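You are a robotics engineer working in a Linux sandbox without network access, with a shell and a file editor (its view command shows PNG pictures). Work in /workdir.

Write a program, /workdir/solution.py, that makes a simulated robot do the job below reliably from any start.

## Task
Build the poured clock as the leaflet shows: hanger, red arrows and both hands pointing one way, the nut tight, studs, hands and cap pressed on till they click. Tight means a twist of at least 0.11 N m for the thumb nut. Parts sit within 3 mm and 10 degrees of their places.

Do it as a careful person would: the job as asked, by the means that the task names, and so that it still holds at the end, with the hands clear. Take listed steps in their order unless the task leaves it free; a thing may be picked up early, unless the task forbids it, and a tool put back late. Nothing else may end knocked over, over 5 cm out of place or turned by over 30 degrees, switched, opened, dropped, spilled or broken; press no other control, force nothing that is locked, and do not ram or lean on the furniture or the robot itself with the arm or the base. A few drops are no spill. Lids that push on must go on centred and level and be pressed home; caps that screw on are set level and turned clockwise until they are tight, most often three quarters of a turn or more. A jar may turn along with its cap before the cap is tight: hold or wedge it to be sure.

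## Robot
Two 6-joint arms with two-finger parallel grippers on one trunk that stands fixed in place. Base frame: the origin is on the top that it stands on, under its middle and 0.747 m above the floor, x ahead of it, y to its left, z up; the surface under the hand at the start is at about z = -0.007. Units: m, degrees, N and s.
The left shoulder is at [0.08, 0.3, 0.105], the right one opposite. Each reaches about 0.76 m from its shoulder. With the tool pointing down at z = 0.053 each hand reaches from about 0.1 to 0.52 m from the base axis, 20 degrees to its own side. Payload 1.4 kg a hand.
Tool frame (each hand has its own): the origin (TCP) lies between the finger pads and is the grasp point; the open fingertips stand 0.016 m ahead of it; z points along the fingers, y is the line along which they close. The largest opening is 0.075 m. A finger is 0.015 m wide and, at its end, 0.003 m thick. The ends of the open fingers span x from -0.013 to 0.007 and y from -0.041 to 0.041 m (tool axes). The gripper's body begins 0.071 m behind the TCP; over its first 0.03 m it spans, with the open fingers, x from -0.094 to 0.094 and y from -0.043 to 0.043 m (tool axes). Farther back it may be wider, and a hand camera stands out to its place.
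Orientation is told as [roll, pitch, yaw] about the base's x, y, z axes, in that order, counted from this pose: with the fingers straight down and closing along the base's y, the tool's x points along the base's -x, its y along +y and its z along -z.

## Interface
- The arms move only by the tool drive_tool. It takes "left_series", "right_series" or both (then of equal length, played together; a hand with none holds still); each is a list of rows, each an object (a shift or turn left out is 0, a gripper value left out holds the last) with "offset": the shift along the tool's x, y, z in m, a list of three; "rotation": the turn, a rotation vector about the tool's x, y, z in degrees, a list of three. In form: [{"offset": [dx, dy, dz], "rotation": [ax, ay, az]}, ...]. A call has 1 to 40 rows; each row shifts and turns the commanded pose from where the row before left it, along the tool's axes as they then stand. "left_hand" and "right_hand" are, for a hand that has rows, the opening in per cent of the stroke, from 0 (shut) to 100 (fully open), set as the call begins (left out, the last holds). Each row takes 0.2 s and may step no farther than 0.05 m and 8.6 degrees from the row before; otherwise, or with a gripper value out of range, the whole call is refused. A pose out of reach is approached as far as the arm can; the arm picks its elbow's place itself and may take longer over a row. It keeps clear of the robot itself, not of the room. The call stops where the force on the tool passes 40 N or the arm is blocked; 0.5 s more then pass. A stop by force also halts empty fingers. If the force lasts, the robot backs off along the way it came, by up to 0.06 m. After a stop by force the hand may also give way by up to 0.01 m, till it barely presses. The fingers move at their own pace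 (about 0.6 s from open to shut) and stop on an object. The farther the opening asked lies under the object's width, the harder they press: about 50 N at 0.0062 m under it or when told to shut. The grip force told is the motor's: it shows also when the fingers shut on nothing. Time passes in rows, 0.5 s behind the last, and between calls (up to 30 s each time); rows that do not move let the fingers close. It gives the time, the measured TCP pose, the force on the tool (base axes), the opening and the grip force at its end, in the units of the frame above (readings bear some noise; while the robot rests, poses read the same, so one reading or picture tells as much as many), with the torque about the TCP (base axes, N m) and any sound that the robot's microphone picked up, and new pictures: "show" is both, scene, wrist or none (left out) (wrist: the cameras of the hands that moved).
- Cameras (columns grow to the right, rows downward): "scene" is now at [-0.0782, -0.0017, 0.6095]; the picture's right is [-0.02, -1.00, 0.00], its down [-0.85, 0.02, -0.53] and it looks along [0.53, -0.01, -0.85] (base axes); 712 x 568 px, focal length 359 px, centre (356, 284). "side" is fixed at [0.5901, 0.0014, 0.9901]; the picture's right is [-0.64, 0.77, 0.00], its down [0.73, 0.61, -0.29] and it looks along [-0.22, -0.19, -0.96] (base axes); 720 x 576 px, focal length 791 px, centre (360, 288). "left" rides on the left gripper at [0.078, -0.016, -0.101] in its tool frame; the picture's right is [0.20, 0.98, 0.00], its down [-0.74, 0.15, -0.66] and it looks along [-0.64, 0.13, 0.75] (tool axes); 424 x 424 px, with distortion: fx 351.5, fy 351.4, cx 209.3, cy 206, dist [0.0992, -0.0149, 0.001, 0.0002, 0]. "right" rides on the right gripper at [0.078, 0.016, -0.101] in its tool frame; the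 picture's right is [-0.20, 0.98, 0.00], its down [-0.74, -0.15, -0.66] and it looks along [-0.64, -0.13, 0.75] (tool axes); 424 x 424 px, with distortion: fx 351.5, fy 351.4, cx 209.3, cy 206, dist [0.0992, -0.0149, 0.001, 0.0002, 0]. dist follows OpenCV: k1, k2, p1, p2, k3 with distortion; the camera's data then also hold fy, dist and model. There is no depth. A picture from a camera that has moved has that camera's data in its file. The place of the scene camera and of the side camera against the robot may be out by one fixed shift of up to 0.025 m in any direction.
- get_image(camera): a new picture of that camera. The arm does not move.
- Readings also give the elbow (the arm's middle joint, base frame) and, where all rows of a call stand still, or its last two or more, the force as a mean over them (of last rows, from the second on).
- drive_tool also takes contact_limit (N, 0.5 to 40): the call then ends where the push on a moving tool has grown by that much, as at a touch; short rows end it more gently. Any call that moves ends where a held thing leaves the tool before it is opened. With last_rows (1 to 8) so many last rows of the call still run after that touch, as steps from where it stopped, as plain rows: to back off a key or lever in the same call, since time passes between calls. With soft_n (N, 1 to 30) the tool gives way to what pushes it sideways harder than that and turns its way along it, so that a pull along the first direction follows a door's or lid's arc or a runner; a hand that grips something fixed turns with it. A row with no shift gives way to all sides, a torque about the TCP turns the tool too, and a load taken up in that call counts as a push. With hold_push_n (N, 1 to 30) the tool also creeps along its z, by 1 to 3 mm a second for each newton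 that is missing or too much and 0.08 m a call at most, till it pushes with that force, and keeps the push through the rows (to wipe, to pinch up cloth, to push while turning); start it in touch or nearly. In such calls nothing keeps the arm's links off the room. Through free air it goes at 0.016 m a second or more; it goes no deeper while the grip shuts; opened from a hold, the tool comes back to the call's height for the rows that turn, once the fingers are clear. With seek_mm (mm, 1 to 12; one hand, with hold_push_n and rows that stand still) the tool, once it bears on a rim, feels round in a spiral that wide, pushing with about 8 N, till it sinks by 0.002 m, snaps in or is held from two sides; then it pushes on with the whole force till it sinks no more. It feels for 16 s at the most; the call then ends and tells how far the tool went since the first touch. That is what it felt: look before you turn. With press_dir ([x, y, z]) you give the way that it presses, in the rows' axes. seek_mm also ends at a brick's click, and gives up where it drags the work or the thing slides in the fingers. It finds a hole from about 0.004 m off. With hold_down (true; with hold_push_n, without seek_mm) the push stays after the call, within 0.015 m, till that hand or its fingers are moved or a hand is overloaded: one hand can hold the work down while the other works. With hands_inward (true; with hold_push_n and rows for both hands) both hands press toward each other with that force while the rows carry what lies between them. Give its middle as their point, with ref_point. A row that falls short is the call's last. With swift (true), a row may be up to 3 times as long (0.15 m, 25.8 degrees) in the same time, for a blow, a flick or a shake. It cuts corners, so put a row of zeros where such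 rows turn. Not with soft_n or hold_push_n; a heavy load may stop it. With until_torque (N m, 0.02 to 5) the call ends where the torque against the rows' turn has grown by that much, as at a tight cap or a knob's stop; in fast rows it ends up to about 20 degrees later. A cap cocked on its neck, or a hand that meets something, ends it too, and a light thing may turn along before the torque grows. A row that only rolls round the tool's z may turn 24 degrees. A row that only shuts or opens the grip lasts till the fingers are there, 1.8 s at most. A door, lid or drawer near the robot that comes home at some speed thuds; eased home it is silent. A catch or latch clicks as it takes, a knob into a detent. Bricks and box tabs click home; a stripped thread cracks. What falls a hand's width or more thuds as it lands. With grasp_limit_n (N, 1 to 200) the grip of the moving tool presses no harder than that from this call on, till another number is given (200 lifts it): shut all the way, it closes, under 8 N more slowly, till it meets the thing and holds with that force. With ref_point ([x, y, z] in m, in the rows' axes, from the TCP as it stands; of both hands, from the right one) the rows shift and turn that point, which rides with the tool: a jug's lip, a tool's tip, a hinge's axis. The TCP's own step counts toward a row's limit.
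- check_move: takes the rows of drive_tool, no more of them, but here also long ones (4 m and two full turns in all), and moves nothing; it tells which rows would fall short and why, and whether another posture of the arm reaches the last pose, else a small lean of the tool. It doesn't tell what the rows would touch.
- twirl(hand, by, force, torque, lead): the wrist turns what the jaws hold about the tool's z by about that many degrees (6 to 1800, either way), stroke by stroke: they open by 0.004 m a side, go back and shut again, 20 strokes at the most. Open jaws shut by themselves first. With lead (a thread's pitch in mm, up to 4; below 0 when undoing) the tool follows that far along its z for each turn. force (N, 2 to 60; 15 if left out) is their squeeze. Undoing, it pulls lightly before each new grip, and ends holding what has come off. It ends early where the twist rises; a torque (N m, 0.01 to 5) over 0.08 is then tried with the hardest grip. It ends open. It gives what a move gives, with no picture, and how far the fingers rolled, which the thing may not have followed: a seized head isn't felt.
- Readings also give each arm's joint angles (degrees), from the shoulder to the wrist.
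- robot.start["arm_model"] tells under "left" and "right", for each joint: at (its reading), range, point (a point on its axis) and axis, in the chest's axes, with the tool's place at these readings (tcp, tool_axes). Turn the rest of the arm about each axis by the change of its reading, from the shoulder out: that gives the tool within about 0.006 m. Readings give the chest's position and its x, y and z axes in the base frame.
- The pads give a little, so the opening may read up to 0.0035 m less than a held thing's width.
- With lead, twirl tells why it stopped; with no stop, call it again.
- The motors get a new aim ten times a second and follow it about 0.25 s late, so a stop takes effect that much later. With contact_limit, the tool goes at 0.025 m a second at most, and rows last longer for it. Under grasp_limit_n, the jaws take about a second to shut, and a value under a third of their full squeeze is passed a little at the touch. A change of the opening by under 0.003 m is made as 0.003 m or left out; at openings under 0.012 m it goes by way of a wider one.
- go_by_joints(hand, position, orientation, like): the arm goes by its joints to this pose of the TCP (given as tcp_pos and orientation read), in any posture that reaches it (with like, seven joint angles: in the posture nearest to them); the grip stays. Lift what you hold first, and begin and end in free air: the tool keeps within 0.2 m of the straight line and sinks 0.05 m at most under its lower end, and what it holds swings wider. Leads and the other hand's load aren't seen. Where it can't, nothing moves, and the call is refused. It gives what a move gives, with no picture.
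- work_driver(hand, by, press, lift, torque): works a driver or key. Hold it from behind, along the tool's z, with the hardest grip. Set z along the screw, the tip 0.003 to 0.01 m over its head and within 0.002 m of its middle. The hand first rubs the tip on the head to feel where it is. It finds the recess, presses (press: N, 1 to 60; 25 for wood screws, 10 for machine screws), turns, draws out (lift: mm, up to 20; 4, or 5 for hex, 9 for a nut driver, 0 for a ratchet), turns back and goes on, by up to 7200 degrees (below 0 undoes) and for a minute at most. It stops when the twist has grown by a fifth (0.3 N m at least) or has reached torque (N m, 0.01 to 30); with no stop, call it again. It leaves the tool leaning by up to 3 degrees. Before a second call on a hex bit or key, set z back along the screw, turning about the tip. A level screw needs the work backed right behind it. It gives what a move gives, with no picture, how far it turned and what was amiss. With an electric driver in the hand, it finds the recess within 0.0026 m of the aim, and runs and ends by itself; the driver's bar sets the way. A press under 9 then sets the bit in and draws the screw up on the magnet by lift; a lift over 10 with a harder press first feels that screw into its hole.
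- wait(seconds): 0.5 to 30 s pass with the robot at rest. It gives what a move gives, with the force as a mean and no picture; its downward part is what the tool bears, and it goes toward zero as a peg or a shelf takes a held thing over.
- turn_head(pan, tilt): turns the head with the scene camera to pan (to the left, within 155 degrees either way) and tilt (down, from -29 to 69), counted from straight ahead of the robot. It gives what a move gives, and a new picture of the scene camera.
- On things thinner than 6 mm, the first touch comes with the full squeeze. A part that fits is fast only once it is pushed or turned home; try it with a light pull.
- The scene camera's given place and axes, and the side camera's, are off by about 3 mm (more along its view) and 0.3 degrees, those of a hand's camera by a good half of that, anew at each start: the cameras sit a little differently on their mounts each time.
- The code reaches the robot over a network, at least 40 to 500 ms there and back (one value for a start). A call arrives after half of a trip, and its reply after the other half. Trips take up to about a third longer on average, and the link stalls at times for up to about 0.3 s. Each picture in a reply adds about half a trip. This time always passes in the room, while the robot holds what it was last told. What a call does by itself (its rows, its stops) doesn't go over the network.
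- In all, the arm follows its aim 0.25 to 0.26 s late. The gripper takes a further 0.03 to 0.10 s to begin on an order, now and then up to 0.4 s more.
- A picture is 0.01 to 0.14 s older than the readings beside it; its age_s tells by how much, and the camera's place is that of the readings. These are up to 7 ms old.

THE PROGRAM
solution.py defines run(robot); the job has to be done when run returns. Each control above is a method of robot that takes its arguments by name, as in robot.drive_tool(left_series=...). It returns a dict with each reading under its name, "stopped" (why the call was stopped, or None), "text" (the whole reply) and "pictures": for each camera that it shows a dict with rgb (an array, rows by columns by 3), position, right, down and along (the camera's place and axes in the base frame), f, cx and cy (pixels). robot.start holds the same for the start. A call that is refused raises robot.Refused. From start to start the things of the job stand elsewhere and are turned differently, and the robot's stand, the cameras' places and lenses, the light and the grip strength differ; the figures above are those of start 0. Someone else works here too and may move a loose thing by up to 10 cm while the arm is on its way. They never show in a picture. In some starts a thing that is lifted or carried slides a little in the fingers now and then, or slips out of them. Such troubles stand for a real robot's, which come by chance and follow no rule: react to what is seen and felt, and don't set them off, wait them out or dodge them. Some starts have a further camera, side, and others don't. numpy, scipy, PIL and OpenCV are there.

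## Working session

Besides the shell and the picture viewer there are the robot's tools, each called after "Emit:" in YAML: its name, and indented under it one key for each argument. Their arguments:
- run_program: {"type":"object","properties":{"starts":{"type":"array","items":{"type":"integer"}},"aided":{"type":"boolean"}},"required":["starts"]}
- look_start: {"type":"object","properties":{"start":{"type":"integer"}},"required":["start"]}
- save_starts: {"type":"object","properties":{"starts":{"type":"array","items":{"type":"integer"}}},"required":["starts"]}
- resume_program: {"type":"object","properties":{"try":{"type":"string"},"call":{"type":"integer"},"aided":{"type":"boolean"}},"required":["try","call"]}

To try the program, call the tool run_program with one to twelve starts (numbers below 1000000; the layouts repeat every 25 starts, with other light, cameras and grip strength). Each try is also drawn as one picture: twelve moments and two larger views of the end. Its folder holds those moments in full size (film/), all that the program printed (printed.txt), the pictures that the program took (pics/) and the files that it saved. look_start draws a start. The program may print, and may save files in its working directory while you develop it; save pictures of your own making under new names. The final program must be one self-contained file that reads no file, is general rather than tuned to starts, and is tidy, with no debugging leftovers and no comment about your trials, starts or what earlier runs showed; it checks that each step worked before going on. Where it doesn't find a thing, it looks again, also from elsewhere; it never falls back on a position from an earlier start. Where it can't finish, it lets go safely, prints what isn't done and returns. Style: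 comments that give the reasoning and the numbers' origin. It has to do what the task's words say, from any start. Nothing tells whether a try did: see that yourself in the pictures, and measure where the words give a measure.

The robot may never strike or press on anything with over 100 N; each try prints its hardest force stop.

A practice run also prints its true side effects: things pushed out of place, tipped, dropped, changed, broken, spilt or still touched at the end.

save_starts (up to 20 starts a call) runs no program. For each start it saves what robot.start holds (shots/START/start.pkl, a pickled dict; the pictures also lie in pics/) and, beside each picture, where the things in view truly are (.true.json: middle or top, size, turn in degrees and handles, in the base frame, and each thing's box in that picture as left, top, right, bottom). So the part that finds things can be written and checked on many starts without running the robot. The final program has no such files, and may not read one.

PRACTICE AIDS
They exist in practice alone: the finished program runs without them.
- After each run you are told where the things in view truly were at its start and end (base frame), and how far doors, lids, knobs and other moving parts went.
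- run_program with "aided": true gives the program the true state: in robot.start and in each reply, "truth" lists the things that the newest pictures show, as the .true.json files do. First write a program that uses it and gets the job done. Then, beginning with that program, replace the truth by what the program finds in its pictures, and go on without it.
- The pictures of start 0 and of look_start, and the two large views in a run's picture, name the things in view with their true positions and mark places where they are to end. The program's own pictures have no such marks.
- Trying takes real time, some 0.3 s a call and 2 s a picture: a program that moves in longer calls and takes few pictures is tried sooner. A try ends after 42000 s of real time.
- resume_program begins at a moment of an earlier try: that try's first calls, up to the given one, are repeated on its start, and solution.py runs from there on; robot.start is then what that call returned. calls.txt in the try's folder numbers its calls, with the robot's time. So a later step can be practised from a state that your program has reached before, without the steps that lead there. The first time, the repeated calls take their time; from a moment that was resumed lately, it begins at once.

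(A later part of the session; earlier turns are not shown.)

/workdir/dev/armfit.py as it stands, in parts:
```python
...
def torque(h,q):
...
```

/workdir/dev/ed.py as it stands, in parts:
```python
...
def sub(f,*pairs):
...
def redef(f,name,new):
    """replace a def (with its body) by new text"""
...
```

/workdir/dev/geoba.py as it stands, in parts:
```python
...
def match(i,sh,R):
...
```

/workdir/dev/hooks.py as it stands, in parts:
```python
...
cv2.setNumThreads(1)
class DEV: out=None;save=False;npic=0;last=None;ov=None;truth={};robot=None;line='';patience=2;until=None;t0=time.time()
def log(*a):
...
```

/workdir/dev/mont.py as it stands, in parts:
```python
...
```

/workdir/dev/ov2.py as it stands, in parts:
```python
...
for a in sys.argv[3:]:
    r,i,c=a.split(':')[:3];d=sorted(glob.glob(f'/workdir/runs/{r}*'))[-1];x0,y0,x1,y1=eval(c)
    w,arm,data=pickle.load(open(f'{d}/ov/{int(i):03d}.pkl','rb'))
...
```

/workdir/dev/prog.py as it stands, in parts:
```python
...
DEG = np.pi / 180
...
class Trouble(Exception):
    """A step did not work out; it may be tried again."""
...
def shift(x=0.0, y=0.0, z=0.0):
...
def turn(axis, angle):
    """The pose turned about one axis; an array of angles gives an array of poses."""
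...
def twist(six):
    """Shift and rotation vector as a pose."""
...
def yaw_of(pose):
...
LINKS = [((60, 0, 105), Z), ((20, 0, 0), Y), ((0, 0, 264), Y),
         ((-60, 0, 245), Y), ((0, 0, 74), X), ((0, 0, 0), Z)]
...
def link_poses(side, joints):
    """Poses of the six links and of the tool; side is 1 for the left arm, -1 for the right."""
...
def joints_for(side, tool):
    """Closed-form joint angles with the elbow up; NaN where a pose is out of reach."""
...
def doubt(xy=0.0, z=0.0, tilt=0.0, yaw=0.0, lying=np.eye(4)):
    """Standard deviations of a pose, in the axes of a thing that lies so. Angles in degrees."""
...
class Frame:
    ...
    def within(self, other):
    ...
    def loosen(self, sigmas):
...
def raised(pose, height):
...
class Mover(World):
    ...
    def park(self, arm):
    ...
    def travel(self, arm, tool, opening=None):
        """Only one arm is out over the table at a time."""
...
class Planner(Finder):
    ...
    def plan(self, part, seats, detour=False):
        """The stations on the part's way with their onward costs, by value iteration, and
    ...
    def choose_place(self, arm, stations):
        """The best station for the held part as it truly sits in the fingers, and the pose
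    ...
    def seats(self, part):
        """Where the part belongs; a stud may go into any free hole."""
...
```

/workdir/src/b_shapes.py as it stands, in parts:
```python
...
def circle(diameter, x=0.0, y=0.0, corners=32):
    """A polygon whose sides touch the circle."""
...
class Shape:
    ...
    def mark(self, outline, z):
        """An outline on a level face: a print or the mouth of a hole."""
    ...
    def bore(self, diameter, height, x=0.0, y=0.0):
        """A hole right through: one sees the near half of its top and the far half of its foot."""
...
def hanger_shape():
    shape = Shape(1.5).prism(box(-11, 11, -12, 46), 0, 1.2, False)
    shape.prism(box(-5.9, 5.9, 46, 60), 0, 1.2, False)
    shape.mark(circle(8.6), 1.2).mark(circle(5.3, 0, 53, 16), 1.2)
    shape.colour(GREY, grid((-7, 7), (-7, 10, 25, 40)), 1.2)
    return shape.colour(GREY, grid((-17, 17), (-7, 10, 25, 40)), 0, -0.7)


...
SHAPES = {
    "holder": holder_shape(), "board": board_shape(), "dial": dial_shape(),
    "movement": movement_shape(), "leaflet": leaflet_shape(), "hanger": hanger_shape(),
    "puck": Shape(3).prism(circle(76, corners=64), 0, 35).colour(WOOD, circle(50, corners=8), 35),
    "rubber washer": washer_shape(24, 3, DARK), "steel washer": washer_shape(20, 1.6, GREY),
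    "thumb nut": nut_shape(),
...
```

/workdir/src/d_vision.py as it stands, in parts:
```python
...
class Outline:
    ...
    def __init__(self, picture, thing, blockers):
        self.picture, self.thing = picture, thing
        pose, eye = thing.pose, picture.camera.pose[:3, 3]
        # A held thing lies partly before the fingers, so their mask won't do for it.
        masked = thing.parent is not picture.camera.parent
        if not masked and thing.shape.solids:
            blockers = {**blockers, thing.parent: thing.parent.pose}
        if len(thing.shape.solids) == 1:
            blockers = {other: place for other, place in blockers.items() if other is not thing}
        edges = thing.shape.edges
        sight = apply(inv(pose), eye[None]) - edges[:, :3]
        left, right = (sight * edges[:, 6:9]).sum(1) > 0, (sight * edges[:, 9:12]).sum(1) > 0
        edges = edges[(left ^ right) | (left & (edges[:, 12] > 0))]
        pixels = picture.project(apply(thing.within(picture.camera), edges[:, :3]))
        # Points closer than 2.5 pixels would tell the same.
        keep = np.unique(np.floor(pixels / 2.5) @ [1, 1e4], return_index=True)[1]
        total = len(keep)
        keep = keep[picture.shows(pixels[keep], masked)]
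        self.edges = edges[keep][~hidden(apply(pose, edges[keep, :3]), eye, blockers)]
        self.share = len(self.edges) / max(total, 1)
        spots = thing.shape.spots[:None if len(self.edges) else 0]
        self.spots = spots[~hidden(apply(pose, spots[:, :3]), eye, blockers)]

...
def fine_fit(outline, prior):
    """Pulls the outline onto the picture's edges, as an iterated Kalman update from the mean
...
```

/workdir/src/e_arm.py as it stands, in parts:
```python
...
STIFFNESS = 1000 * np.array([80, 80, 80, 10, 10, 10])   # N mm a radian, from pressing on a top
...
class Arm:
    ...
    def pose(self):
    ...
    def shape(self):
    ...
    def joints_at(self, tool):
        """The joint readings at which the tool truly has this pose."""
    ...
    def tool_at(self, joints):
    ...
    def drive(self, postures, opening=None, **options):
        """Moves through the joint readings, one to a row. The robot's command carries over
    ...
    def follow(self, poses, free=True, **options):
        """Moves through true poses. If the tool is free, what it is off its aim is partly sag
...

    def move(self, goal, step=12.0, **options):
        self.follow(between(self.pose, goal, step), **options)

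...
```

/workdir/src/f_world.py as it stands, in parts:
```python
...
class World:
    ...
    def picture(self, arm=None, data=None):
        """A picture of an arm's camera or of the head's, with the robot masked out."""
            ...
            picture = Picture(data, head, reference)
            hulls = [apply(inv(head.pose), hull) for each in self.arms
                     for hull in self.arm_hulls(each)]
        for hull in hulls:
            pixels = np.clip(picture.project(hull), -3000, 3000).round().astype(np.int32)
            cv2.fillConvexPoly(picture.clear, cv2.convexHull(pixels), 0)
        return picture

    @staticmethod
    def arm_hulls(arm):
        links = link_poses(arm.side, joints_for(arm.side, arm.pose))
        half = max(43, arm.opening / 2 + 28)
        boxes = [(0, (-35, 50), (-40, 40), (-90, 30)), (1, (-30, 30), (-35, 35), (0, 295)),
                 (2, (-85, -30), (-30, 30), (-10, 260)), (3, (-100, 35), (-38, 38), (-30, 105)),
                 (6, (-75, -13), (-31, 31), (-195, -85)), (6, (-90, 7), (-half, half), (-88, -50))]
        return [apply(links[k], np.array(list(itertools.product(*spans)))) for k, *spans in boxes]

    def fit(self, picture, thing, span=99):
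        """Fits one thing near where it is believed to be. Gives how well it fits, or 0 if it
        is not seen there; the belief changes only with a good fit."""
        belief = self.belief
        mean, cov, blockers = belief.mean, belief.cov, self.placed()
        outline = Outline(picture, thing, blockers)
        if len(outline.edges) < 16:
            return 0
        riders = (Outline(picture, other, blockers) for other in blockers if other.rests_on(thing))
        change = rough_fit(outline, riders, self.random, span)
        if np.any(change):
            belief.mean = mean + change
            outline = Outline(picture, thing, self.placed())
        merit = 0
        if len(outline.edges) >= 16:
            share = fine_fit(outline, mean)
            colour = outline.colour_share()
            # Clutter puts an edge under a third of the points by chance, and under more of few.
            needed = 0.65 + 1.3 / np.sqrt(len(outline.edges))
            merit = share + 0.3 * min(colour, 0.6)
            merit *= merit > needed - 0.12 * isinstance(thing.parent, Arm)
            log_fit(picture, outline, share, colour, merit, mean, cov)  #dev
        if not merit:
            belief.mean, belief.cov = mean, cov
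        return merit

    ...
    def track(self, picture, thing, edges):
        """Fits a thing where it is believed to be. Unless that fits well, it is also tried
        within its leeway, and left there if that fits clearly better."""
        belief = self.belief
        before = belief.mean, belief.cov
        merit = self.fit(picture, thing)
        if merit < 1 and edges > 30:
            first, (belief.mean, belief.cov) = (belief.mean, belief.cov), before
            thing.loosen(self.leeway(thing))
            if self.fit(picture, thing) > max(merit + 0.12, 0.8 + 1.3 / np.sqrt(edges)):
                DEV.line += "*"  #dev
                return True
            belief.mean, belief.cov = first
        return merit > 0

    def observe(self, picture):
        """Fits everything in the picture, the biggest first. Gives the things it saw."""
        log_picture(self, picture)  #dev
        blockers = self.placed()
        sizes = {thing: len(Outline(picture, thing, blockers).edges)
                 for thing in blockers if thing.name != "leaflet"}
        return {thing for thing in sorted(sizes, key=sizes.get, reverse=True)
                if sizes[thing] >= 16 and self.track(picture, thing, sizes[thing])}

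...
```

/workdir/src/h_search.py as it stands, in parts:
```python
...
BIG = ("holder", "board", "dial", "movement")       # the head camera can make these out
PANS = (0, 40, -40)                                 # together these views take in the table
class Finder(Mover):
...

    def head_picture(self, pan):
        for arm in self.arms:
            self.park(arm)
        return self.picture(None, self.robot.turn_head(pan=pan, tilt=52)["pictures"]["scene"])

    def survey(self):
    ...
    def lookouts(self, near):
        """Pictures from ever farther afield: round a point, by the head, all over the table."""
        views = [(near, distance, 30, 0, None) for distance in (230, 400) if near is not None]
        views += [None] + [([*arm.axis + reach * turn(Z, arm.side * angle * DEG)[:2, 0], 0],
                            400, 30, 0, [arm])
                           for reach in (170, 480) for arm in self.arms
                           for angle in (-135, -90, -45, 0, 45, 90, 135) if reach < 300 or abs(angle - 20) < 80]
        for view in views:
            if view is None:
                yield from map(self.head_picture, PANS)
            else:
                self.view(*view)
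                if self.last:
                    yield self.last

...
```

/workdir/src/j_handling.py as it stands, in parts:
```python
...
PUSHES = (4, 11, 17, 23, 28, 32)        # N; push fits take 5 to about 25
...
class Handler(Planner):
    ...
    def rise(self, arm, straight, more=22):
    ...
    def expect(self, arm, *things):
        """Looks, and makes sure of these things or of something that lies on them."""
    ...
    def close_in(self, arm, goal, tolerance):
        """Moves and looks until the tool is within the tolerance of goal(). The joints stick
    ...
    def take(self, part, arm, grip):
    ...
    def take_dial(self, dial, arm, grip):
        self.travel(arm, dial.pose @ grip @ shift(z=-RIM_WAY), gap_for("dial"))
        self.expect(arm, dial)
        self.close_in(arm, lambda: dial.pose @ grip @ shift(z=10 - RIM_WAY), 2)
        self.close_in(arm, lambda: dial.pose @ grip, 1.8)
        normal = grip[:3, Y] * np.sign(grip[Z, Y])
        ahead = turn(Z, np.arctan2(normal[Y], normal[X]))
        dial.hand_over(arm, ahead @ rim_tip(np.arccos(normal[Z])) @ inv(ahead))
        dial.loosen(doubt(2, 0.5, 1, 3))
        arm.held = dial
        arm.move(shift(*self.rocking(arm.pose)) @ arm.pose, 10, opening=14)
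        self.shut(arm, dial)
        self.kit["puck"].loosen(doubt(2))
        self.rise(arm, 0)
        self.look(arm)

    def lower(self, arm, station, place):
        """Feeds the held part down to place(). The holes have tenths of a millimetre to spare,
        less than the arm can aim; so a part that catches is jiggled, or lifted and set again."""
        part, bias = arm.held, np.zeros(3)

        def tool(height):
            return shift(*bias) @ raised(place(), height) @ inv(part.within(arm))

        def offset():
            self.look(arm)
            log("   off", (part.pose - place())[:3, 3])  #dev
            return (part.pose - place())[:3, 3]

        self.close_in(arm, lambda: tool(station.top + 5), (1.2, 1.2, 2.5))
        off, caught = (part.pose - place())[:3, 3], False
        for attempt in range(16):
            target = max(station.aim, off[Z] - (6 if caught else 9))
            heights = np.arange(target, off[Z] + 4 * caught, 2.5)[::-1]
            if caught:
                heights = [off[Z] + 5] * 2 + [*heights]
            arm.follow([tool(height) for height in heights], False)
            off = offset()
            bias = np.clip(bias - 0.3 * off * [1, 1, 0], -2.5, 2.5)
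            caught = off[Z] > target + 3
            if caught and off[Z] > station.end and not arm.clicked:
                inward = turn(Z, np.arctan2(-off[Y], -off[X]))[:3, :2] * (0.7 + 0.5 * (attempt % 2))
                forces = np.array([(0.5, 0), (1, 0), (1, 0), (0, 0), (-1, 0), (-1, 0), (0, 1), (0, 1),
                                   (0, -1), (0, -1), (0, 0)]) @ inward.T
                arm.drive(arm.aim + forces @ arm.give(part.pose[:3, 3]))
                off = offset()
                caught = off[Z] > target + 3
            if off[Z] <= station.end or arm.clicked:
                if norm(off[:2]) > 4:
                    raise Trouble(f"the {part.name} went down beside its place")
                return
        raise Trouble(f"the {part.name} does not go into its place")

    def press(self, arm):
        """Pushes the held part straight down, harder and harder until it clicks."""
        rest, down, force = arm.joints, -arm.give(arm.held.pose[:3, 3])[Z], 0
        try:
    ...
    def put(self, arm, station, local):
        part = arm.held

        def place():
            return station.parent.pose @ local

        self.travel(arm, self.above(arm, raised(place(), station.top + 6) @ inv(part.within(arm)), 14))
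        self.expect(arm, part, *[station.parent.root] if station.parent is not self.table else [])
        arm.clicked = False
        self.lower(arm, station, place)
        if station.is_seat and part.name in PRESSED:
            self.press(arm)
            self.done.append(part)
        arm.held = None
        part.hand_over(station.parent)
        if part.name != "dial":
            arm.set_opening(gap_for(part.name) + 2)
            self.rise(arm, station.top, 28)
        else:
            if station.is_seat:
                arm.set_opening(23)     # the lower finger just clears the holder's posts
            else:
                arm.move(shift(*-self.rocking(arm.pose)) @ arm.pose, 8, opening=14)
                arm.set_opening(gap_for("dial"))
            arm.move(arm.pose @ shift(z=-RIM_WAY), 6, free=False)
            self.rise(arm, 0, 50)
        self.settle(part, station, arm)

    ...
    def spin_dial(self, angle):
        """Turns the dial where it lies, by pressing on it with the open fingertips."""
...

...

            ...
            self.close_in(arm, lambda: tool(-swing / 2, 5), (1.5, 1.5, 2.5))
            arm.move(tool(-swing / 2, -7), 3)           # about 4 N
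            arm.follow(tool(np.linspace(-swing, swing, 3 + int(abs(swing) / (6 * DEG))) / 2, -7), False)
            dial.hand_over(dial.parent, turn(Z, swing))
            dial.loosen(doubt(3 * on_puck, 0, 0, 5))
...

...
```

Emit:
run_program:
  starts: [2,21]
  aided: true

```text
start 2: the program ran to its end; ended at 216 s after 131 calls; force stops 0; side effects: clock hanger is still touched; picture: runs/031_start2/film.png
truly, at the start (base frame, m): clock holder middle [0.427, 0.157, 0.009], turned -171.0 degrees; clock movement middle [0.168, 0.162, 0.021], turned -47.0 degrees; steel hanger middle [0.454, -0.034, 0.012], turned -79.0 degrees; rubber washer middle [0.318, -0.06, 0.012], turned -169.0 degrees; poured dial middle [0.372, 0.362, 0.03], turned -127.0 degrees; steel washer middle [0.327, -0.109, 0.012], turned -169.0 degrees; thumb nut middle [0.337, -0.159, 0.015], turned -169.0 degrees; hour stud middle [0.164, 0.044, 0.0], turned 60.0 degrees; hour stud middle [0.278, 0.028, 0.0], turned -88.0 degrees; hour stud middle [0.563, -0.126, 0.0], turned 179.0 degrees; hour stud middle [0.423, 0.029, 0.0], turned 87.0 degrees; hour hand middle [0.484, -0.095, 0.014], turned 101.0 degrees; minute hand middle [0.48, -0.146, 0.014], turned 101.0 degrees; red cap middle [0.282, 0.157, -0.001], turned -28.0 degrees; wooden puck middle [0.372, 0.362, 0.01], turned -167.0 degrees; parts board middle [0.413, -0.103, 0.005], turned -79.0 degrees
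truly, at the end (base frame, m): clock holder middle [0.427, 0.157, 0.009], turned -171.0 degrees; clock movement middle [0.424, 0.17, 0.033], turned -171.0 degrees; steel hanger middle [0.427, 0.147, 0.083], turned -171.0 degrees; rubber washer middle [0.318, -0.06, 0.012], turned -169.0 degrees; poured dial middle [0.372, 0.362, 0.03], turned -127.0 degrees; steel washer middle [0.327, -0.109, 0.012], turned -169.0 degrees; thumb nut middle [0.337, -0.159, 0.015], turned -169.0 degrees; hour stud middle [0.126, 0.113, 0.0], turned 0.0 degrees; hour stud middle [0.278, 0.028, 0.0], turned -88.0 degrees; hour stud middle [0.563, -0.126, 0.0], turned 179.0 degrees; hour stud middle [0.423, 0.029, 0.0], turned 87.0 degrees; hour hand middle [0.484, -0.095, 0.014], turned 101.0 degrees; minute hand middle [0.48, -0.146, 0.014], turned 101.0 degrees; red cap middle [0.282, 0.157, -0.001], turned -28.0 degrees; leaflet middle [0.657, 0.124, 0.126], turned -84.0 degrees; wooden puck middle [0.372, 0.362, 0.01], turned -167.0 degrees
the hanger is not seen where it should be
the hanger is not seen where it should be
the hanger is not seen where it should be
Stopping: the hanger could not be put in its place.
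Not done: hanger, rubber washer, dial, steel washer, thumb nut, stud, stud, stud, stud, hour hand, minute hand, cap

start 21: the program ran to its end; ended at 719 s after 434 calls; force stops 0; side effects: clock dial is still touched; picture: runs/031_start21/film.png
truly, at the start (base frame, m): clock holder middle [0.257, 0.145, 0.015], turned 117.0 degrees; clock movement middle [0.182, -0.139, 0.027], turned 59.0 degrees; steel hanger middle [0.42, -0.109, 0.018], turned -90.0 degrees; rubber washer middle [0.281, -0.11, 0.018], turned -180.0 degrees; poured dial middle [0.361, 0.333, 0.036], turned -172.0 degrees; steel washer middle [0.281, -0.16, 0.018], turned -180.0 degrees; thumb nut middle [0.281, -0.21, 0.021], turned -180.0 degrees; hour stud middle [0.236, -0.202, 0.006], turned 93.0 degrees; hour stud middle [0.498, -0.173, 0.006], turned -31.0 degrees; hour stud middle [0.373, -0.27, 0.006], turned 60.0 degrees; hour stud middle [0.409, 0.029, 0.006], turned -52.0 degrees; hour hand middle [0.438, -0.174, 0.02], turned 90.0 degrees; minute hand middle [0.424, -0.224, 0.02], turned 90.0 degrees; red cap middle [0.298, 0.007, 0.005], turned 162.0 degrees; parts board middle [0.366, -0.17, 0.011], turned -90.0 degrees; leaflet middle [0.629, 0.007, 0.132], turned -89.0 degrees
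truly, at the end (base frame, m): clock holder middle [0.257, 0.145, 0.015], turned 117.0 degrees; clock movement middle [0.268, 0.15, 0.039], turned 117.0 degrees; steel hanger middle [0.246, 0.14, 0.029], turned 116.0 degrees; rubber washer middle [0.268, 0.151, 0.031], turned -150.0 degrees; poured dial middle [0.267, 0.144, 0.071], turned 122.0 degrees; steel washer middle [0.281, -0.16, 0.018], turned -180.0 degrees; thumb nut middle [0.281, -0.21, 0.021], turned -180.0 degrees; hour stud middle [0.234, -0.302, 0.006], turned -108.0 degrees; hour stud middle [0.498, -0.173, 0.006], turned -31.0 degrees; hour stud middle [0.373, -0.27, 0.006], turned 60.0 degrees; hour stud middle [0.409, 0.029, 0.006], turned -52.0 degrees; hour hand middle [0.438, -0.174, 0.02], turned 90.0 degrees; minute hand middle [0.424, -0.224, 0.02], turned 90.0 degrees; red cap middle [0.298, 0.007, 0.005], turned 162.0 degrees; parts board middle [0.366, -0.17, 0.011], turned -90.0 degrees; wooden puck middle [0.361, 0.332, 0.016], turned 148.0 degrees
the dial does not follow the fingers
the dial does not go into its place
the dial does not go into its place
Stopping: the dial could not be put in its place.
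Not done: dial, steel washer, thumb nut, stud, stud, stud, stud, hour hand, minute hand, cap
```

```bash
cd /workdir; cat > dev/G <<'EOF'
#!/usr/bin/env python
"""G RUNGLOB from to [kinds: c=moves p=pictures m=miss] [names to keep in pictures]"""
import sys,glob,re
a=sys.argv+['']*5;on=False;out=''
for l in open(sorted(glob.glob('/workdir/runs/'+a[1]))[-1]+'/log.txt'):
    first=not on and re.search(a[2] or '.',l);on=on or first
    if not on: continue
    s=re.sub(r'\s+',' ',l).strip().replace('[ ','[').replace(' ]',']');s=re.sub(r'(\d)\.(?=[ \]])',r'\1',s);s=re.sub(r'(\d)\.0\b',r'\1',s)
    if re.match(r'p\d+:',s):
        if 'p' in a[4]:
            it=re.findall(r'(\w+!?)\((\d+) (\S+) (\S+) m(\S+?)\)(\*?)',s);out+='\n'+s.split()[0]+' '.join(f"{n}({c} {sh.lstrip('0')} m{m}){st}" for n,c,sh,co,m,st in it if not a[5] or n[:3] in a[5])
    elif re.match(r'c\d+ ',s):
        if 'c' in a[4] or 'heard' in s or 'leant' in s: out+='\n'+re.sub(r"\{'(left|right)_hand[^}]*\}",'',s)[:190]
    elif s.startswith('miss'):
        if 'm' in a[4]: out+=' '+re.sub(r'(\.\d)\d',r'\1',s)
    elif s.startswith('off'): out+=' '+re.sub(r'(\.\d)\d',r'\1',s[4:])
    elif s.startswith('TRUE'):
        if 't' in a[4]: out+='\n'+re.sub(r' z \[[^]]*\]','',s[5:])
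    elif not s.startswith(('specks','spin costs')): out+='\n'+re.sub(r' cpu \d+s','',s)[:200]
    if not first and a[3] and re.search(a[3],l): break
print(out.strip())
EOF
chmod +x dev/G; dev/G 031_start2 'held movement' 'held hanger' ; dev/G 031_start2 'held hanger' 'TROUBLE' p; echo; dev/G 031_start21 'held movement' '' t
```

```text
== held movement call 73 real 91s [-1.1 -0.5 5.5] [0.4 1.6 5.5] [2.3 0.3 5.8] [0.8 4.6 5.3] [-0.0 0.4 5.5] [-0.1 0.7 5.5] [0.4 0.6 5.5] [2.4 0.1 5.0] [1.0 -0.3 5.0] [0.0 -0.3 -0.4]
== put movement call 104 real 135s
plan hanger left lean 28 way 0 tip 0 cost 1.5 pick 0.1 1 stations
in hand [0.34 -0.93 -0.8 0.78 -0.26 0.35]
== held hanger call 115 real 146s
== held hanger call 115 real 146s
p56:boar(244 .98 m1.8) hold(160 .98 m0.6) hang!(151 .59 m1) hang(149 .75 m0.8) move(67 .93 m1.3) thum(43 .88 m1.1) thum(43 .88 m1.1) rubb(47 .89 m1.1) hour(43 .84 m0.6) hour(43 .95 m0.6) minu(35 .89 m0.6) stud(30 .97 m1) stee!(27 .81 m0.4)
TROUBLE the hanger is not seen where it should be

== held movement call 101 real 143s [-1.2 -0.0 5.7] [-0.4 0.1 5.7] [0.6 0.4 5.4] [4.3 -0.8 5.5] [0.6 0.9 5.6] [0.6 0.9 5.7] [-0.2 0.6 5.5] [0.3 0.1 5.7] [0.4 0.2 5.3] [0.5 0.4 5.3] [-0.5 0.0 5.4] [-0.5 -0.0 5.3] [0.5 -0.3 -0.3]
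movement [268 151 39] yaw 117 tilt 0 | est [276.5 154.1 37.2] yaw 116.6 tilt 0.2
== put movement call 134 real 193s
plan hanger right lean 32 way 0 tip 0 cost 6.3 pick 0.1 2 stations
in hand [-0.62 0.5 0.02 0.51 0.31 -0.91]
hanger [419 -110 48] yaw -90 tilt 0 | est [428 -108 45.9] yaw -90.4 tilt 0.3
== held hanger call 144 real 206s [-0.2 0.9 37.5] [-1.0 1.7 34.2] [0.9 0.4 25.6] [0.9 0.3 20.5] [-0.7 0.7 20.1] [-0.4 0.6 17.8] [0.4 0.7 14.5] [-0.3 0.5 4.1]
hanger [258 171 29] yaw 27 tilt 0 | est [267 174.4 26.8] yaw 26.3 tilt 0.4
== put hanger call 171 real 254s
plan hanger left lean 4 way 0 tip 0 cost 1.4 pick 0 1 stations
in hand [0.06 0.01 0.41 -0.34 -0.41 0.48]
hanger [257 170 94] yaw 27 tilt 0 | est [265.3 173.9 92.5] yaw 27.2 tilt 0.3
== held hanger call 181 real 269s [-1.0 0.5 35.6] [-0.0 -0.1 26.1] [-0.4 -0.4 16.1] [-0.1 -0.3 7.0] [-0.3 0.1 3.0]
hanger [246 140 29] yaw 116 tilt 0 | est [254.9 142.8 26.5] yaw 116.2 tilt 0.2
== put hanger call 198 real 295s
plan rubber washer left lean 16 way 3 tip 0 cost 1 pick 0 1 stations
in hand [-1.01 -0.34 -0.32 -0.24 -0.17 0.07]
rubber washer [279 -111 50] yaw -179 tilt 1 | est [287.8 -108.4 47.3] yaw -90.2 tilt 0.4
== held rubber washer call 209 real 307s [-1.0 0.5 32.0] [-0.6 0.3 22.3] [-0.7 0.3 19.8] [1.4 -0.6 18.9] [2.3 -0.5 12.9] [2.7 -0.8 4.1]
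rubber washer [268 152 31] yaw -150 tilt 0 | est [275.7 154.7 28.7] yaw -63.4 tilt 0.2
== put rubber washer call 230 real 345s
spin -60
dial [361 333 36] yaw -172 tilt 0 | est [369.3 336.7 34.6] yaw -172 tilt 0.2
puck [361 333 16] yaw 148 tilt 0 | est [369.3 336.8 14.6] yaw -172 tilt 0.2
spin -32.3
dial [363 333 36] yaw 160 tilt 0 | est [370.9 336.8 34.6] yaw 160.2 tilt 0.2
puck [361 333 16] yaw 148 tilt 0 | est [369.2 336.8 14.6] yaw -172 tilt 0.2
spin -27.2
dial [362 333 36] yaw 155 tilt 0 | est [371.2 336.1 34.6] yaw 155.2 tilt 0.2
puck [361 333 16] yaw 148 tilt 0 | est [369.2 336.8 14.6] yaw -172 tilt 0.2
spin -21.8
dial [362 332 36] yaw 150 tilt 0 | est [370.2 336.1 34.6] yaw 149.8 tilt 0.2
puck [361 333 16] yaw 148 tilt 0 | est [369.2 336.7 14.6] yaw -172 tilt 0.2
TROUBLE the dial does not follow the fingers
== trouble call 270 real 389s
plan dial right lean 90 way 31 tip 2 cost 5.5 pick 1.8 1 stations
dial [357 338 58] yaw 151 tilt 26 | est [363.5 339 56.5] yaw 144.8 tilt 26.6
== held dial call 293 real 412s [0.3 1.9 37.5] [-1.8 2.1 37.4] [-1.4 0.4 37.8] [-2.8 0.4 37.7] [-1.3 0.1 37.9] [-0.4 0.8 37.8] [-0.6 0.0 38.0] [-1.6 0.9 37.8] [-0.4 0.0 38.0] [-0.8 0.0 38.0] [-0.7 -0.5 38.2] [2.0 -0.3 38.2] [0.6 -0.4 38.3] [0.6 0.0 38.2] [-0.7 0.5 38.1] [2.3 0.9 38] [1.9 -0.0 38.2] [2.6 1.0 38.0] [1.1 -0.3 38.2] [2.4 -0.4 38.4] [0.9 0.3 38.3] [-1.6 1.3 38.1] [-0.3 0.3 38.2] [-1.2 1.2 38.1] [-1.6 0.4 38.2] [-0.2 1.2 38.1] [-0.3 -0.1 38.4] [0.6 -0.3 38.3] [0.0 -0.4 38.4] [2.8 0.2 38.3] [0.4 0 38.4] [-0.9 0.7 38.3]
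TROUBLE the dial does not go into its place
== trouble call 361 real 597s [0.2 1.4 38.2] [-2.2 3.0 38.1] [-0.2 1.0 38.2] [-1.2 0.6 38.3] [-1.4 0.5 38.4] [-0.5 1.1 38.2] [0.2 -0.4 38.4] [0.9 -0.0 38.4] [-0.8 0.4 38.4] [0.1 1.4 38.2] [-0.3 0.0 38.4] [-2.2 1.2 38.3] [-1.8 1.1 38.3] [0.2 0.6 38.3] [-0.3 -0.7 38.6] [4.4 -0.4 38.3] [-0.7 0.3 38.4] [-0.6 0.7 38.4] [0.5 -0.5 38.5] [3.4 -0.6 38.5] [-0.2 1.2 38.4] [-1.3 1.4 38.3] [-0.4 0.2 38.5] [-0.2 -0.0 38.5] [-0.0 -0.9 38.6] [2 0.1 38.4] [0.2 -0.1 38.5] [3.2 -0.3 38.5] [-1.5 0.4 38.5] [-1.0 1.5 38.3] [0.2 0.7 38.4] [-0.7 1.9 38.3]
TROUBLE the dial does not go into its place
== trouble call 434 real 793s
end 434 calls 198 pictures real 793s
```

```bash
cd /workdir; dev/G 031_start21 'spin -60' 'spin -27' cm | cut -c1-130; dev/G 031_start21 'plan dial' 'off' p dia,hol,mov; cd dev; export OMP_NUM_THREADS=1; python ov2.py 2.4 2 031_start2/:56:100,120,340,360:o 031_start21:130:0,100,424,340:o | cut -c1-200
```

```text
spin -60
c231 l 13r at [370.2 338.4 96.3] lag [1.2 0.5 -0] F [-2 0 -0] op 72.1 
c233 l 5r at [371.1 339.6 57] lag [-0.9 -0.9 -3.1] F [0 0 -0] op 72.1 miss [-1.7 -1.5 -0.8]
c235 l 2r at [371.5 339.1 56] lag [-0.4 -1 0.4] F [1 0 0] op 72.1 miss [-0.7 -1.3 0.1]
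c237 l 5r at [370.7 338.9 52.4] lag [-1.2 -1.5 -10.5] F [2 1 7] op 72.1
c238 l 13r at [363.2 337.3 52.7] lag [7 -1.3 -8.5] F [1 0 3] op 72.1
c239 l 10r at [348 336.5 101.1] lag [-0.9 -1.5 1.7] F [0 1 -1] op 72.1
c240 l 6r at [316.2 318.8 167.5] lag [-1.5 -0.1 1.3] F [1 -1 2] op 75.1 
spin -32.3
c242 l 5r at [373.7 338.3 96.9] lag [-0.3 0.2 -0.8] F [-2 -1 -0] op 72.1 
c244 l 5r at [372.1 338.9 56.2] lag [-0.1 -0.8 -2.4] F [0 -1 0] op 72.1 miss [0.0 -1.7 -0.0]
c246 l 2r at [372.6 338.3 55.4] lag [-0.8 -0.9 -1.3] F [-0 0 -1] op 72.1 miss [0.2 -0.8 0.9]
c248 l 5r at [373.3 337.7 52.4] lag [-1.2 -0.3 -10.4] F [3 0 8] op 71.7
c249 l 9r at [361.1 336 52.4] lag [10.5 -0.5 -8.2] F [-2 0 2] op 72.1
c250 l 8r at [360.6 335.9 85.4] lag [0.3 -0.9 3.4] F [0 -0 -0] op 72.1
c251 l 5r at [318.3 318.6 168.5] lag [-1.9 -1.6 0.3] F [1 1 2] op 75.1 
spin -27.2
plan dial right lean 90 way 31 tip 2 cost 5.5 pick 1.8 1 stations
p123:dial(210 .87 m2.6)
p124:dial(207 .91 m2.5)
p125:dial(198 .95 m1)
p126:dial(202 .94 m1)
p127:dial(198 .89 m2.2)
p128:dial(203 .90 m1.1)
p129:dial(136 .65 m2) dial(86 .84 m4.5)
== held dial call 293 real 412s
p130:hold(241 .70 m2.8) hold(237 .77 m1.7) dial(141 .63 m1.2) dial(117 .87 m3.6)* move(145 .70 m0.9) move(145 .77 m0.9)
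p131:hold(217 .78 m2.3) hold(214 .80 m1.3) dial(110 .91 m0.3) dial(81 .83 m2.4) move(114 .67 m1.5) move(115 .68 m1.9)
p132:hold(217 .81 m1.6) hold(219 .84 m0.9) move(118 .66 m1.2) move(118 .69 m1.9) dial(112 .85 m0.8) dial(79 .82 m2.2) [0.3 1.9 37.5]Traceback (most recent call last):
  File "/workdir/dev/ov2.py", line 8, in <module>
    w,arm,data=pickle.load(open(f'{d}/ov/{int(i):03d}.pkl','rb'))
                           ~~~~^^^^^^^^^^^^^^^^^^^^^^^^^^^^^^^^^
NotADirectoryError: [Errno 20] Not a directory: '/workdir/runs/031_start2/solution.py/ov/056.pkl'
```

View /workdir/v/a.png

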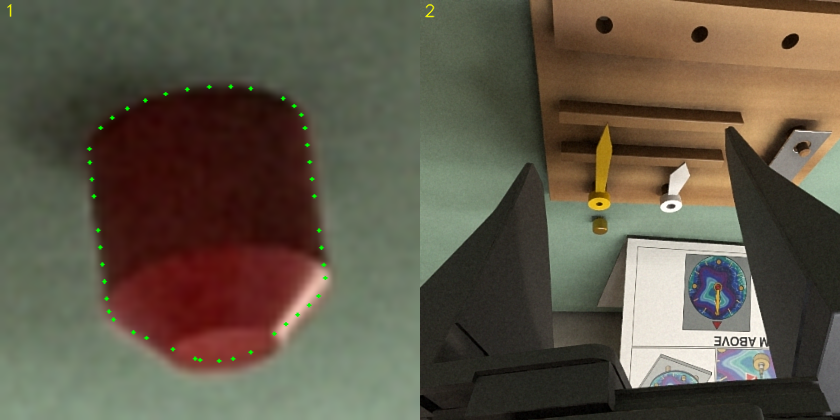

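```bash
cd /workdir/dev; export OMP_NUM_THREADS=1; sed -i "s#/workdir/runs/{r}\*#/workdir/runs/{r}#" ov2.py; python ov2.py 1.7 3 031_start2:56:110,60,350,360:o 031_start21:129:60,60,424,360:o 031_start21:130:60,60,424,360:o | cut -c1-200
```

```text
031_start2:56:110,60,350,360:o   boar(244 0.98 0.8 m1.8) hold(160 0.98 0.8 m0.6) hang!(151 0.59 -0.1 m1.0) hang(149 0.75 -0.1 m0.8) move(67 0.93 0.9 m1.3) thum(43 0.88 0.3 m1.1) thum(43 0.88 0.4 m1.1)
031_start21:129:60,60,424,360:o   dial(136 0.65 0.1 m2.0) dial(86 0.84 0.0 m4.5) puck(80 0.72 0.6 m0.4) puck(80 0.74 0.8 m0.4)
031_start21:130:60,60,424,360:o   hold(241 0.70 0.6 m2.8) hold(237 0.77 0.6 m1.7) dial(141 0.63 0.1 m1.2) dial(117 0.87 0.2 m3.6)* move(145 0.70 0.3 m0.9) move(145 0.77 0.4 m0.9) hang(113 0.88 0.1 m2.
```

View /workdir/v/a.png

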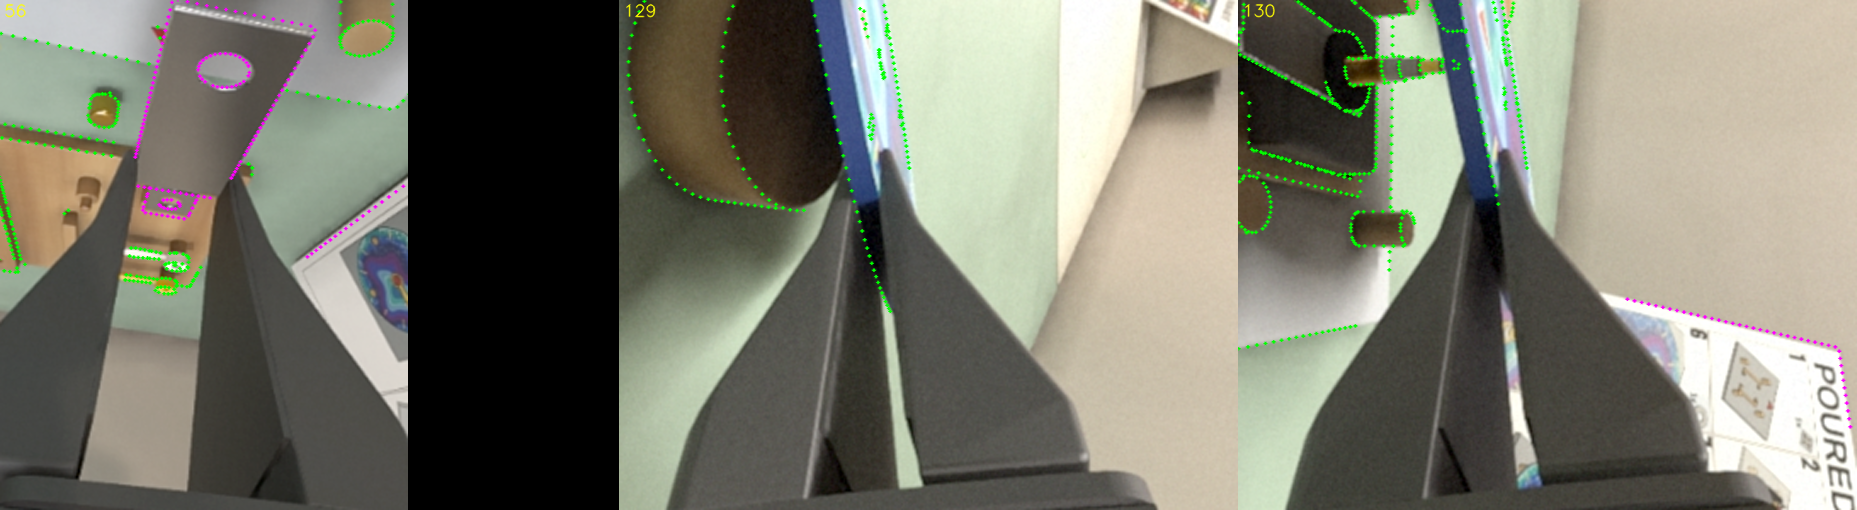

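```bash
cd /workdir/dev; export OMP_NUM_THREADS=1; PYTHONPATH=. python - <<'EOF'
from ed import *
redef('e_arm.py','give','')
sub('e_arm.py','''    def move(self, goal''','''    def push(self, point, forces, turns=(0, 0, 0), start=None):
        """Pushes with these forces, one to a row, at a point that touches something, while the
        tool turns about it by these rotation vectors (all in base axes). The joints are springs,
        so each one's aim leads by its share of the torque."""
        turns = twist(np.pad(np.broadcast_to(turns, np.shape(forces)), [(0, 0), (3, 0)]))
        tools = shift(*point) @ turns @ shift(*-point) @ self.tool_at(self.joints if start is None else start)
        links = link_poses(self.side, joints_for(self.side, tools))
        torques = [(np.cross(point - link[:, :3, 3], forces) * link[:, :3, axis]).sum(1)
                   for link, (_, axis) in zip(links, LINKS)]
        self.drive(self.joints_at(tools) + np.transpose(torques) / STIFFNESS)

    def move(self, goal''')
sub('d_vision.py','''        edges = edges[(left ^ right) | (left & (edges[:, 12] > 0))]
''','''        plain = (sight * (edges[:, 6:9] + edges[:, 9:12])).sum(1) > 0.35 * norm(sight, axis=1)
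        edges = edges[(left ^ right) | (plain & (edges[:, 12] > 0))]    # not at a grazing angle
''')
sub('b_shapes.py','shape.mark(circle(8.6), 1.2).mark(circle(5.3, 0, 53, 16), 1.2)','shape.bore(8.6, 1.2).bore(5.3, 1.2, 0, 53)')
sub('f_world.py','''        if len(outline.edges) < 16:
            return 0
''','''        if (count := len(outline.edges)) < 16:
            return 0
''','''share = fine_fit(outline, mean)
''','''share = fine_fit(outline, mean) * min(1, 1.15 * len(outline.edges) / count)
''','''            merit = share + 0.3 * min(colour, 0.6)
            merit *= merit > needed - 0.12 * isinstance(thing.parent, Arm)
''','''            held = isinstance(thing.parent, Arm)        # then it is there, whatever is behind it
            merit = share + 0.3 * min(max(colour, 0.5) if held else colour, 0.6)
            merit *= merit > needed - 0.05 * held
''','''            if self.fit(picture, thing) > max(merit + 0.12, 0.8 + 1.3 / np.sqrt(edges)):
''','''            least = 0 if isinstance(thing.parent, Arm) else 0.8 + 1.3 / np.sqrt(edges)
            if self.fit(picture, thing) > max(merit + 0.1, least):
''','''    def observe(self, picture):
        """Fits everything in the picture, the biggest first. Gives the things it saw."""''','''    def observe(self, picture, names=SHAPES.keys() - {"leaflet"}):
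        """Fits the things in the picture, the biggest first. Gives those it saw."""''','if thing.name != "leaflet"}','if thing.name in names}')
redef('h_search.py','head_picture','''
    def head_picture(self, pan, tilt=52):
        self.head.loosen(doubt(0, 0, 0.05, 0.03))
        return self.picture(None, self.robot.turn_head(pan=pan, tilt=tilt)["pictures"]["scene"])

    def look(self, arm):
        """A hand's camera sees the dial that it holds edge on, so the head looks too."""
        seen = set()
        if arm.held is self.kit["dial"]:
            x, y, _ = arm.held.middle
            pan, tilt = np.arctan2([y, 570], [x + 80, np.hypot(x + 80, y)]) / DEG
            seen = self.observe(self.head_picture(5 * round(pan / 5), min(5 * round(tilt / 5), 65)), BIG[:3])
        return seen | super().look(arm)
''')
sub('h_search.py','''                yield from map(self.head_picture, PANS)
''','''                for arm in self.arms:
                    self.park(arm)
                yield from map(self.head_picture, PANS)
''')
redef('j_handling.py','lower','''
    def lower(self, arm, station, place):
        """Feeds the held part down to place(). The holes have tenths of a millimetre to spare,
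        less than the arm can aim; so a part that catches is eased in, or lifted and set again."""
        part, bias = arm.held, np.zeros(3)

        def tool(height):
            return shift(*bias) @ raised(place(), height) @ inv(part.within(arm))

        def offset():
            self.look(arm)
            log("   off", (part.pose - place())[:3, 3])  #dev
            return (part.pose - place())[:3, 3]

        self.close_in(arm, lambda: tool(station.top + 5), (1.2, 1.2, 2.5))
        off, caught = (part.pose - place())[:3, 3], False
        for _ in range(16):
            target = max(station.aim, off[Z] - (6 if caught else 9))
            heights = np.arange(target, off[Z] + 4 * caught, 2.5)[::-1]
            if caught:
                heights = [off[Z] + 5] * 2 + [*heights]
            arm.follow([tool(height) for height in heights], False)
            off = offset()
            bias = np.clip(bias - 0.3 * off * [1, 1, 0], -2.5, 2.5)
            caught, ledge, heading = off[Z] > target + 3, off[Z], np.arctan2(-off[Y], -off[X])
            for way in (heading, heading + np.pi):
                if caught and off[Z] > station.end and not arm.clicked:
                    self.ease_in(arm, way)
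                    log("   off ~")  #dev
                    off = offset()
                    caught = off[Z] > ledge - 1.5
            if off[Z] <= station.end or arm.clicked:
                if norm(off[:2]) > 4:
                    raise Trouble(f"the {part.name} went down beside its place")
                return
        raise Trouble(f"the {part.name} does not go into its place")

    @staticmethod
    def ease_in(arm, heading):
        """Slides a part over the edge it has caught on, tipped so that one side dips in and
        stops it at the right place, and levels it there. A peg dips its front, a ring its back."""
        part = arm.held
        if part.name == "movement":             # corner first
            corner = yaw_of(part.pose) + np.pi / 4
            heading = corner + np.pi / 2 * round((heading - corner) / (np.pi / 2))
        ahead, across = turn(Z, heading)[:3, :2].T
        tip = (4 if part.name in ("movement", "stud") else -4) * DEG
        arm.push(part.pose[:3, 3], np.outer([0, 0.7, 1.4, 2, 2, 1.5, 1, 0.5, 0], ahead) - [0, 0, 4],
                 np.outer([0.6, 1, 1, 1, 1, 0.5, 0, 0, 0], tip * across))
''')
redef('j_handling.py','press','''
    @staticmethod
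    def press(arm):
        """Pushes the held part straight down, harder and harder until it clicks."""
        point, start, force = arm.held.pose[:3, 3], arm.joints, 0
        try:
            for harder in PUSHES + (0,):
                if not (arm.clicked and harder):
                    arm.push(point, np.outer(np.linspace(force, harder, 4), [0, 0, -1]), start=start)
                    force = harder
        except Stopped as stop:
            print(stop)
        if not arm.clicked:
            raise Trouble(f"the {arm.held.name} did not click")
''')
sub('j_handling.py','''            arm.move(tool(-swing / 2, -7), 3)           # about 4 N
            arm.follow(tool(np.linspace(-swing, swing, 3 + int(abs(swing) / (6 * DEG))) / 2, -7), False)
''','''            arm.move(tool(-swing / 2, -3), 3)
            top, force = raised(dial.pose, 5)[:3, 3], [0, 0, -DEV.F]
            arm.push(top, np.outer([0.5, 1, 1], force))         # now both fingers bear
            angles = np.r_[np.linspace(0, swing, 3 + int(abs(swing) / (6 * DEG))), [swing] * 3]
            arm.push(top, np.outer([1] * (len(angles) - 2) + [0.5, 0], force), np.outer(angles, [0, 0, 1]))
''','''        self.expect(arm, part, *[station.parent.root] if station.parent is not self.table else [])
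''','''        self.expect(arm, *[] if station.parent is self.table else [station.parent.root])
''','dial.loosen(doubt(2, 0.5, 1, 3))','dial.loosen(doubt(2, 0.5, 1, 2))')
sub('./hooks.py',"patience=2;","patience=2;F=12;")
EOF
cat > m9.py <<'EOF'
def main(robot,j):
    K=j.kit;H,M,D=K['holder'],K['movement'],K['dial']
    for F,an in((12,-60),(20,60),(7,-60)):
        DEV.F=F;log('F',F)
        try: j.spin_dial(an*DEG)
        except Trouble as e: log(e)
    st,c,a,g=j.plan(M,j.seats(M));j.take(M,a,g);s,L=j.choose_place(a,st)
    for k in range(7):
        j.travel(a,raised(H.pose@L,22)@inv(M.within(a)));j.look(a);log('trial');j.lower(a,s,lambda:H.pose@L);j.rise(a,8,5)
EOF
python build.py m9.py; grep "== surveyed" ../runs/031_start21/log.txt; echo "031_start21 $(grep '== surveyed' ../runs/031_start21/log.txt | cut -d' ' -f4)" > resume.txt; ./G 031_start21 . surveyed t | head
```

```text
== surveyed call 92 real 134s cpu 28s
stud [498 -173 6] yaw -31 tilt 0 | est [505 -171.9 4.6] yaw 0 tilt 0.1
stud [409 29 6] yaw -52 tilt 0 | est [419.9 32.3 4.7] yaw 0 tilt 0.1
stud [373 -270 6] yaw 60 tilt 0 | est [382.3 -260.2 11.3] yaw 172.3 tilt 89.9
stud [234 -302 6] yaw -108 tilt 180 | est [241.6 -300.8 4.7] yaw -92.6 tilt 180
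cap [298 7 5] yaw 162 tilt 0 | est [305.6 9.7 3.5] yaw 0 tilt 0
holder [257 145 15] yaw 117 tilt 0 | est [264.7 148.1 13.9] yaw 116.6 tilt 0.1
board [366 -170 11] yaw -90 tilt 0 | est [373.8 -167.4 9.7] yaw -90 tilt 0.1
dial [361 333 36] yaw -172 tilt 0 | est [368.8 336.4 35.1] yaw -171.8 tilt 0.2
movement [182 -139 27] yaw 59 tilt 0 | est [189.4 -136.8 25.9] yaw 58.6 tilt 0.1
== surveyed call 92 real 134s
```

Emit:
resume_program:
  try: "031_start21"
  call: 92
  aided: true

```text
start 21: the program ran to its end; ended at 449 s after 192 calls; force stops 0; side effects: clock works is still touched; picture: runs/032_start21/film.png
truly, at the start (base frame, m): clock holder middle [0.257, 0.145, 0.015], turned 117.0 degrees; clock movement middle [0.182, -0.139, 0.027], turned 59.0 degrees; steel hanger middle [0.42, -0.109, 0.018], turned -90.0 degrees; rubber washer middle [0.281, -0.11, 0.018], turned -180.0 degrees; poured dial middle [0.361, 0.333, 0.036], turned -172.0 degrees; steel washer middle [0.281, -0.16, 0.018], turned -180.0 degrees; thumb nut middle [0.281, -0.21, 0.021], turned -180.0 degrees; hour stud middle [0.236, -0.202, 0.006], turned 93.0 degrees; hour stud middle [0.498, -0.173, 0.006], turned -31.0 degrees; hour stud middle [0.373, -0.27, 0.006], turned 60.0 degrees; hour stud middle [0.409, 0.029, 0.006], turned -52.0 degrees; hour hand middle [0.438, -0.174, 0.02], turned 90.0 degrees; minute hand middle [0.424, -0.224, 0.02], turned 90.0 degrees; red cap middle [0.298, 0.007, 0.005], turned 162.0 degrees; parts board middle [0.366, -0.17, 0.011], turned -90.0 degrees; leaflet middle [0.629, 0.007, 0.132], turned -89.0 degrees
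truly, at the end (base frame, m): clock holder middle [0.257, 0.145, 0.015], turned 117.0 degrees; clock movement middle [0.267, 0.151, 0.057], turned 117.0 degrees; steel hanger middle [0.42, -0.109, 0.018], turned -90.0 degrees; rubber washer middle [0.281, -0.11, 0.018], turned -180.0 degrees; poured dial middle [0.375, 0.34, 0.036], turned 134.0 degrees; steel washer middle [0.281, -0.16, 0.018], turned -180.0 degrees; thumb nut middle [0.281, -0.21, 0.021], turned -180.0 degrees; hour stud middle [0.234, -0.302, 0.006], turned -108.0 degrees; hour stud middle [0.498, -0.173, 0.006], turned -31.0 degrees; hour stud middle [0.373, -0.27, 0.006], turned 60.0 degrees; hour stud middle [0.409, 0.029, 0.006], turned -52.0 degrees; hour hand middle [0.438, -0.174, 0.02], turned 90.0 degrees; minute hand middle [0.424, -0.224, 0.02], turned 90.0 degrees; red cap middle [0.298, 0.007, 0.005], turned 162.0 degrees; wooden puck middle [0.362, 0.334, 0.016], turned 150.0 degrees; parts board middle [0.366, -0.17, 0.011], turned -90.0 degrees
```

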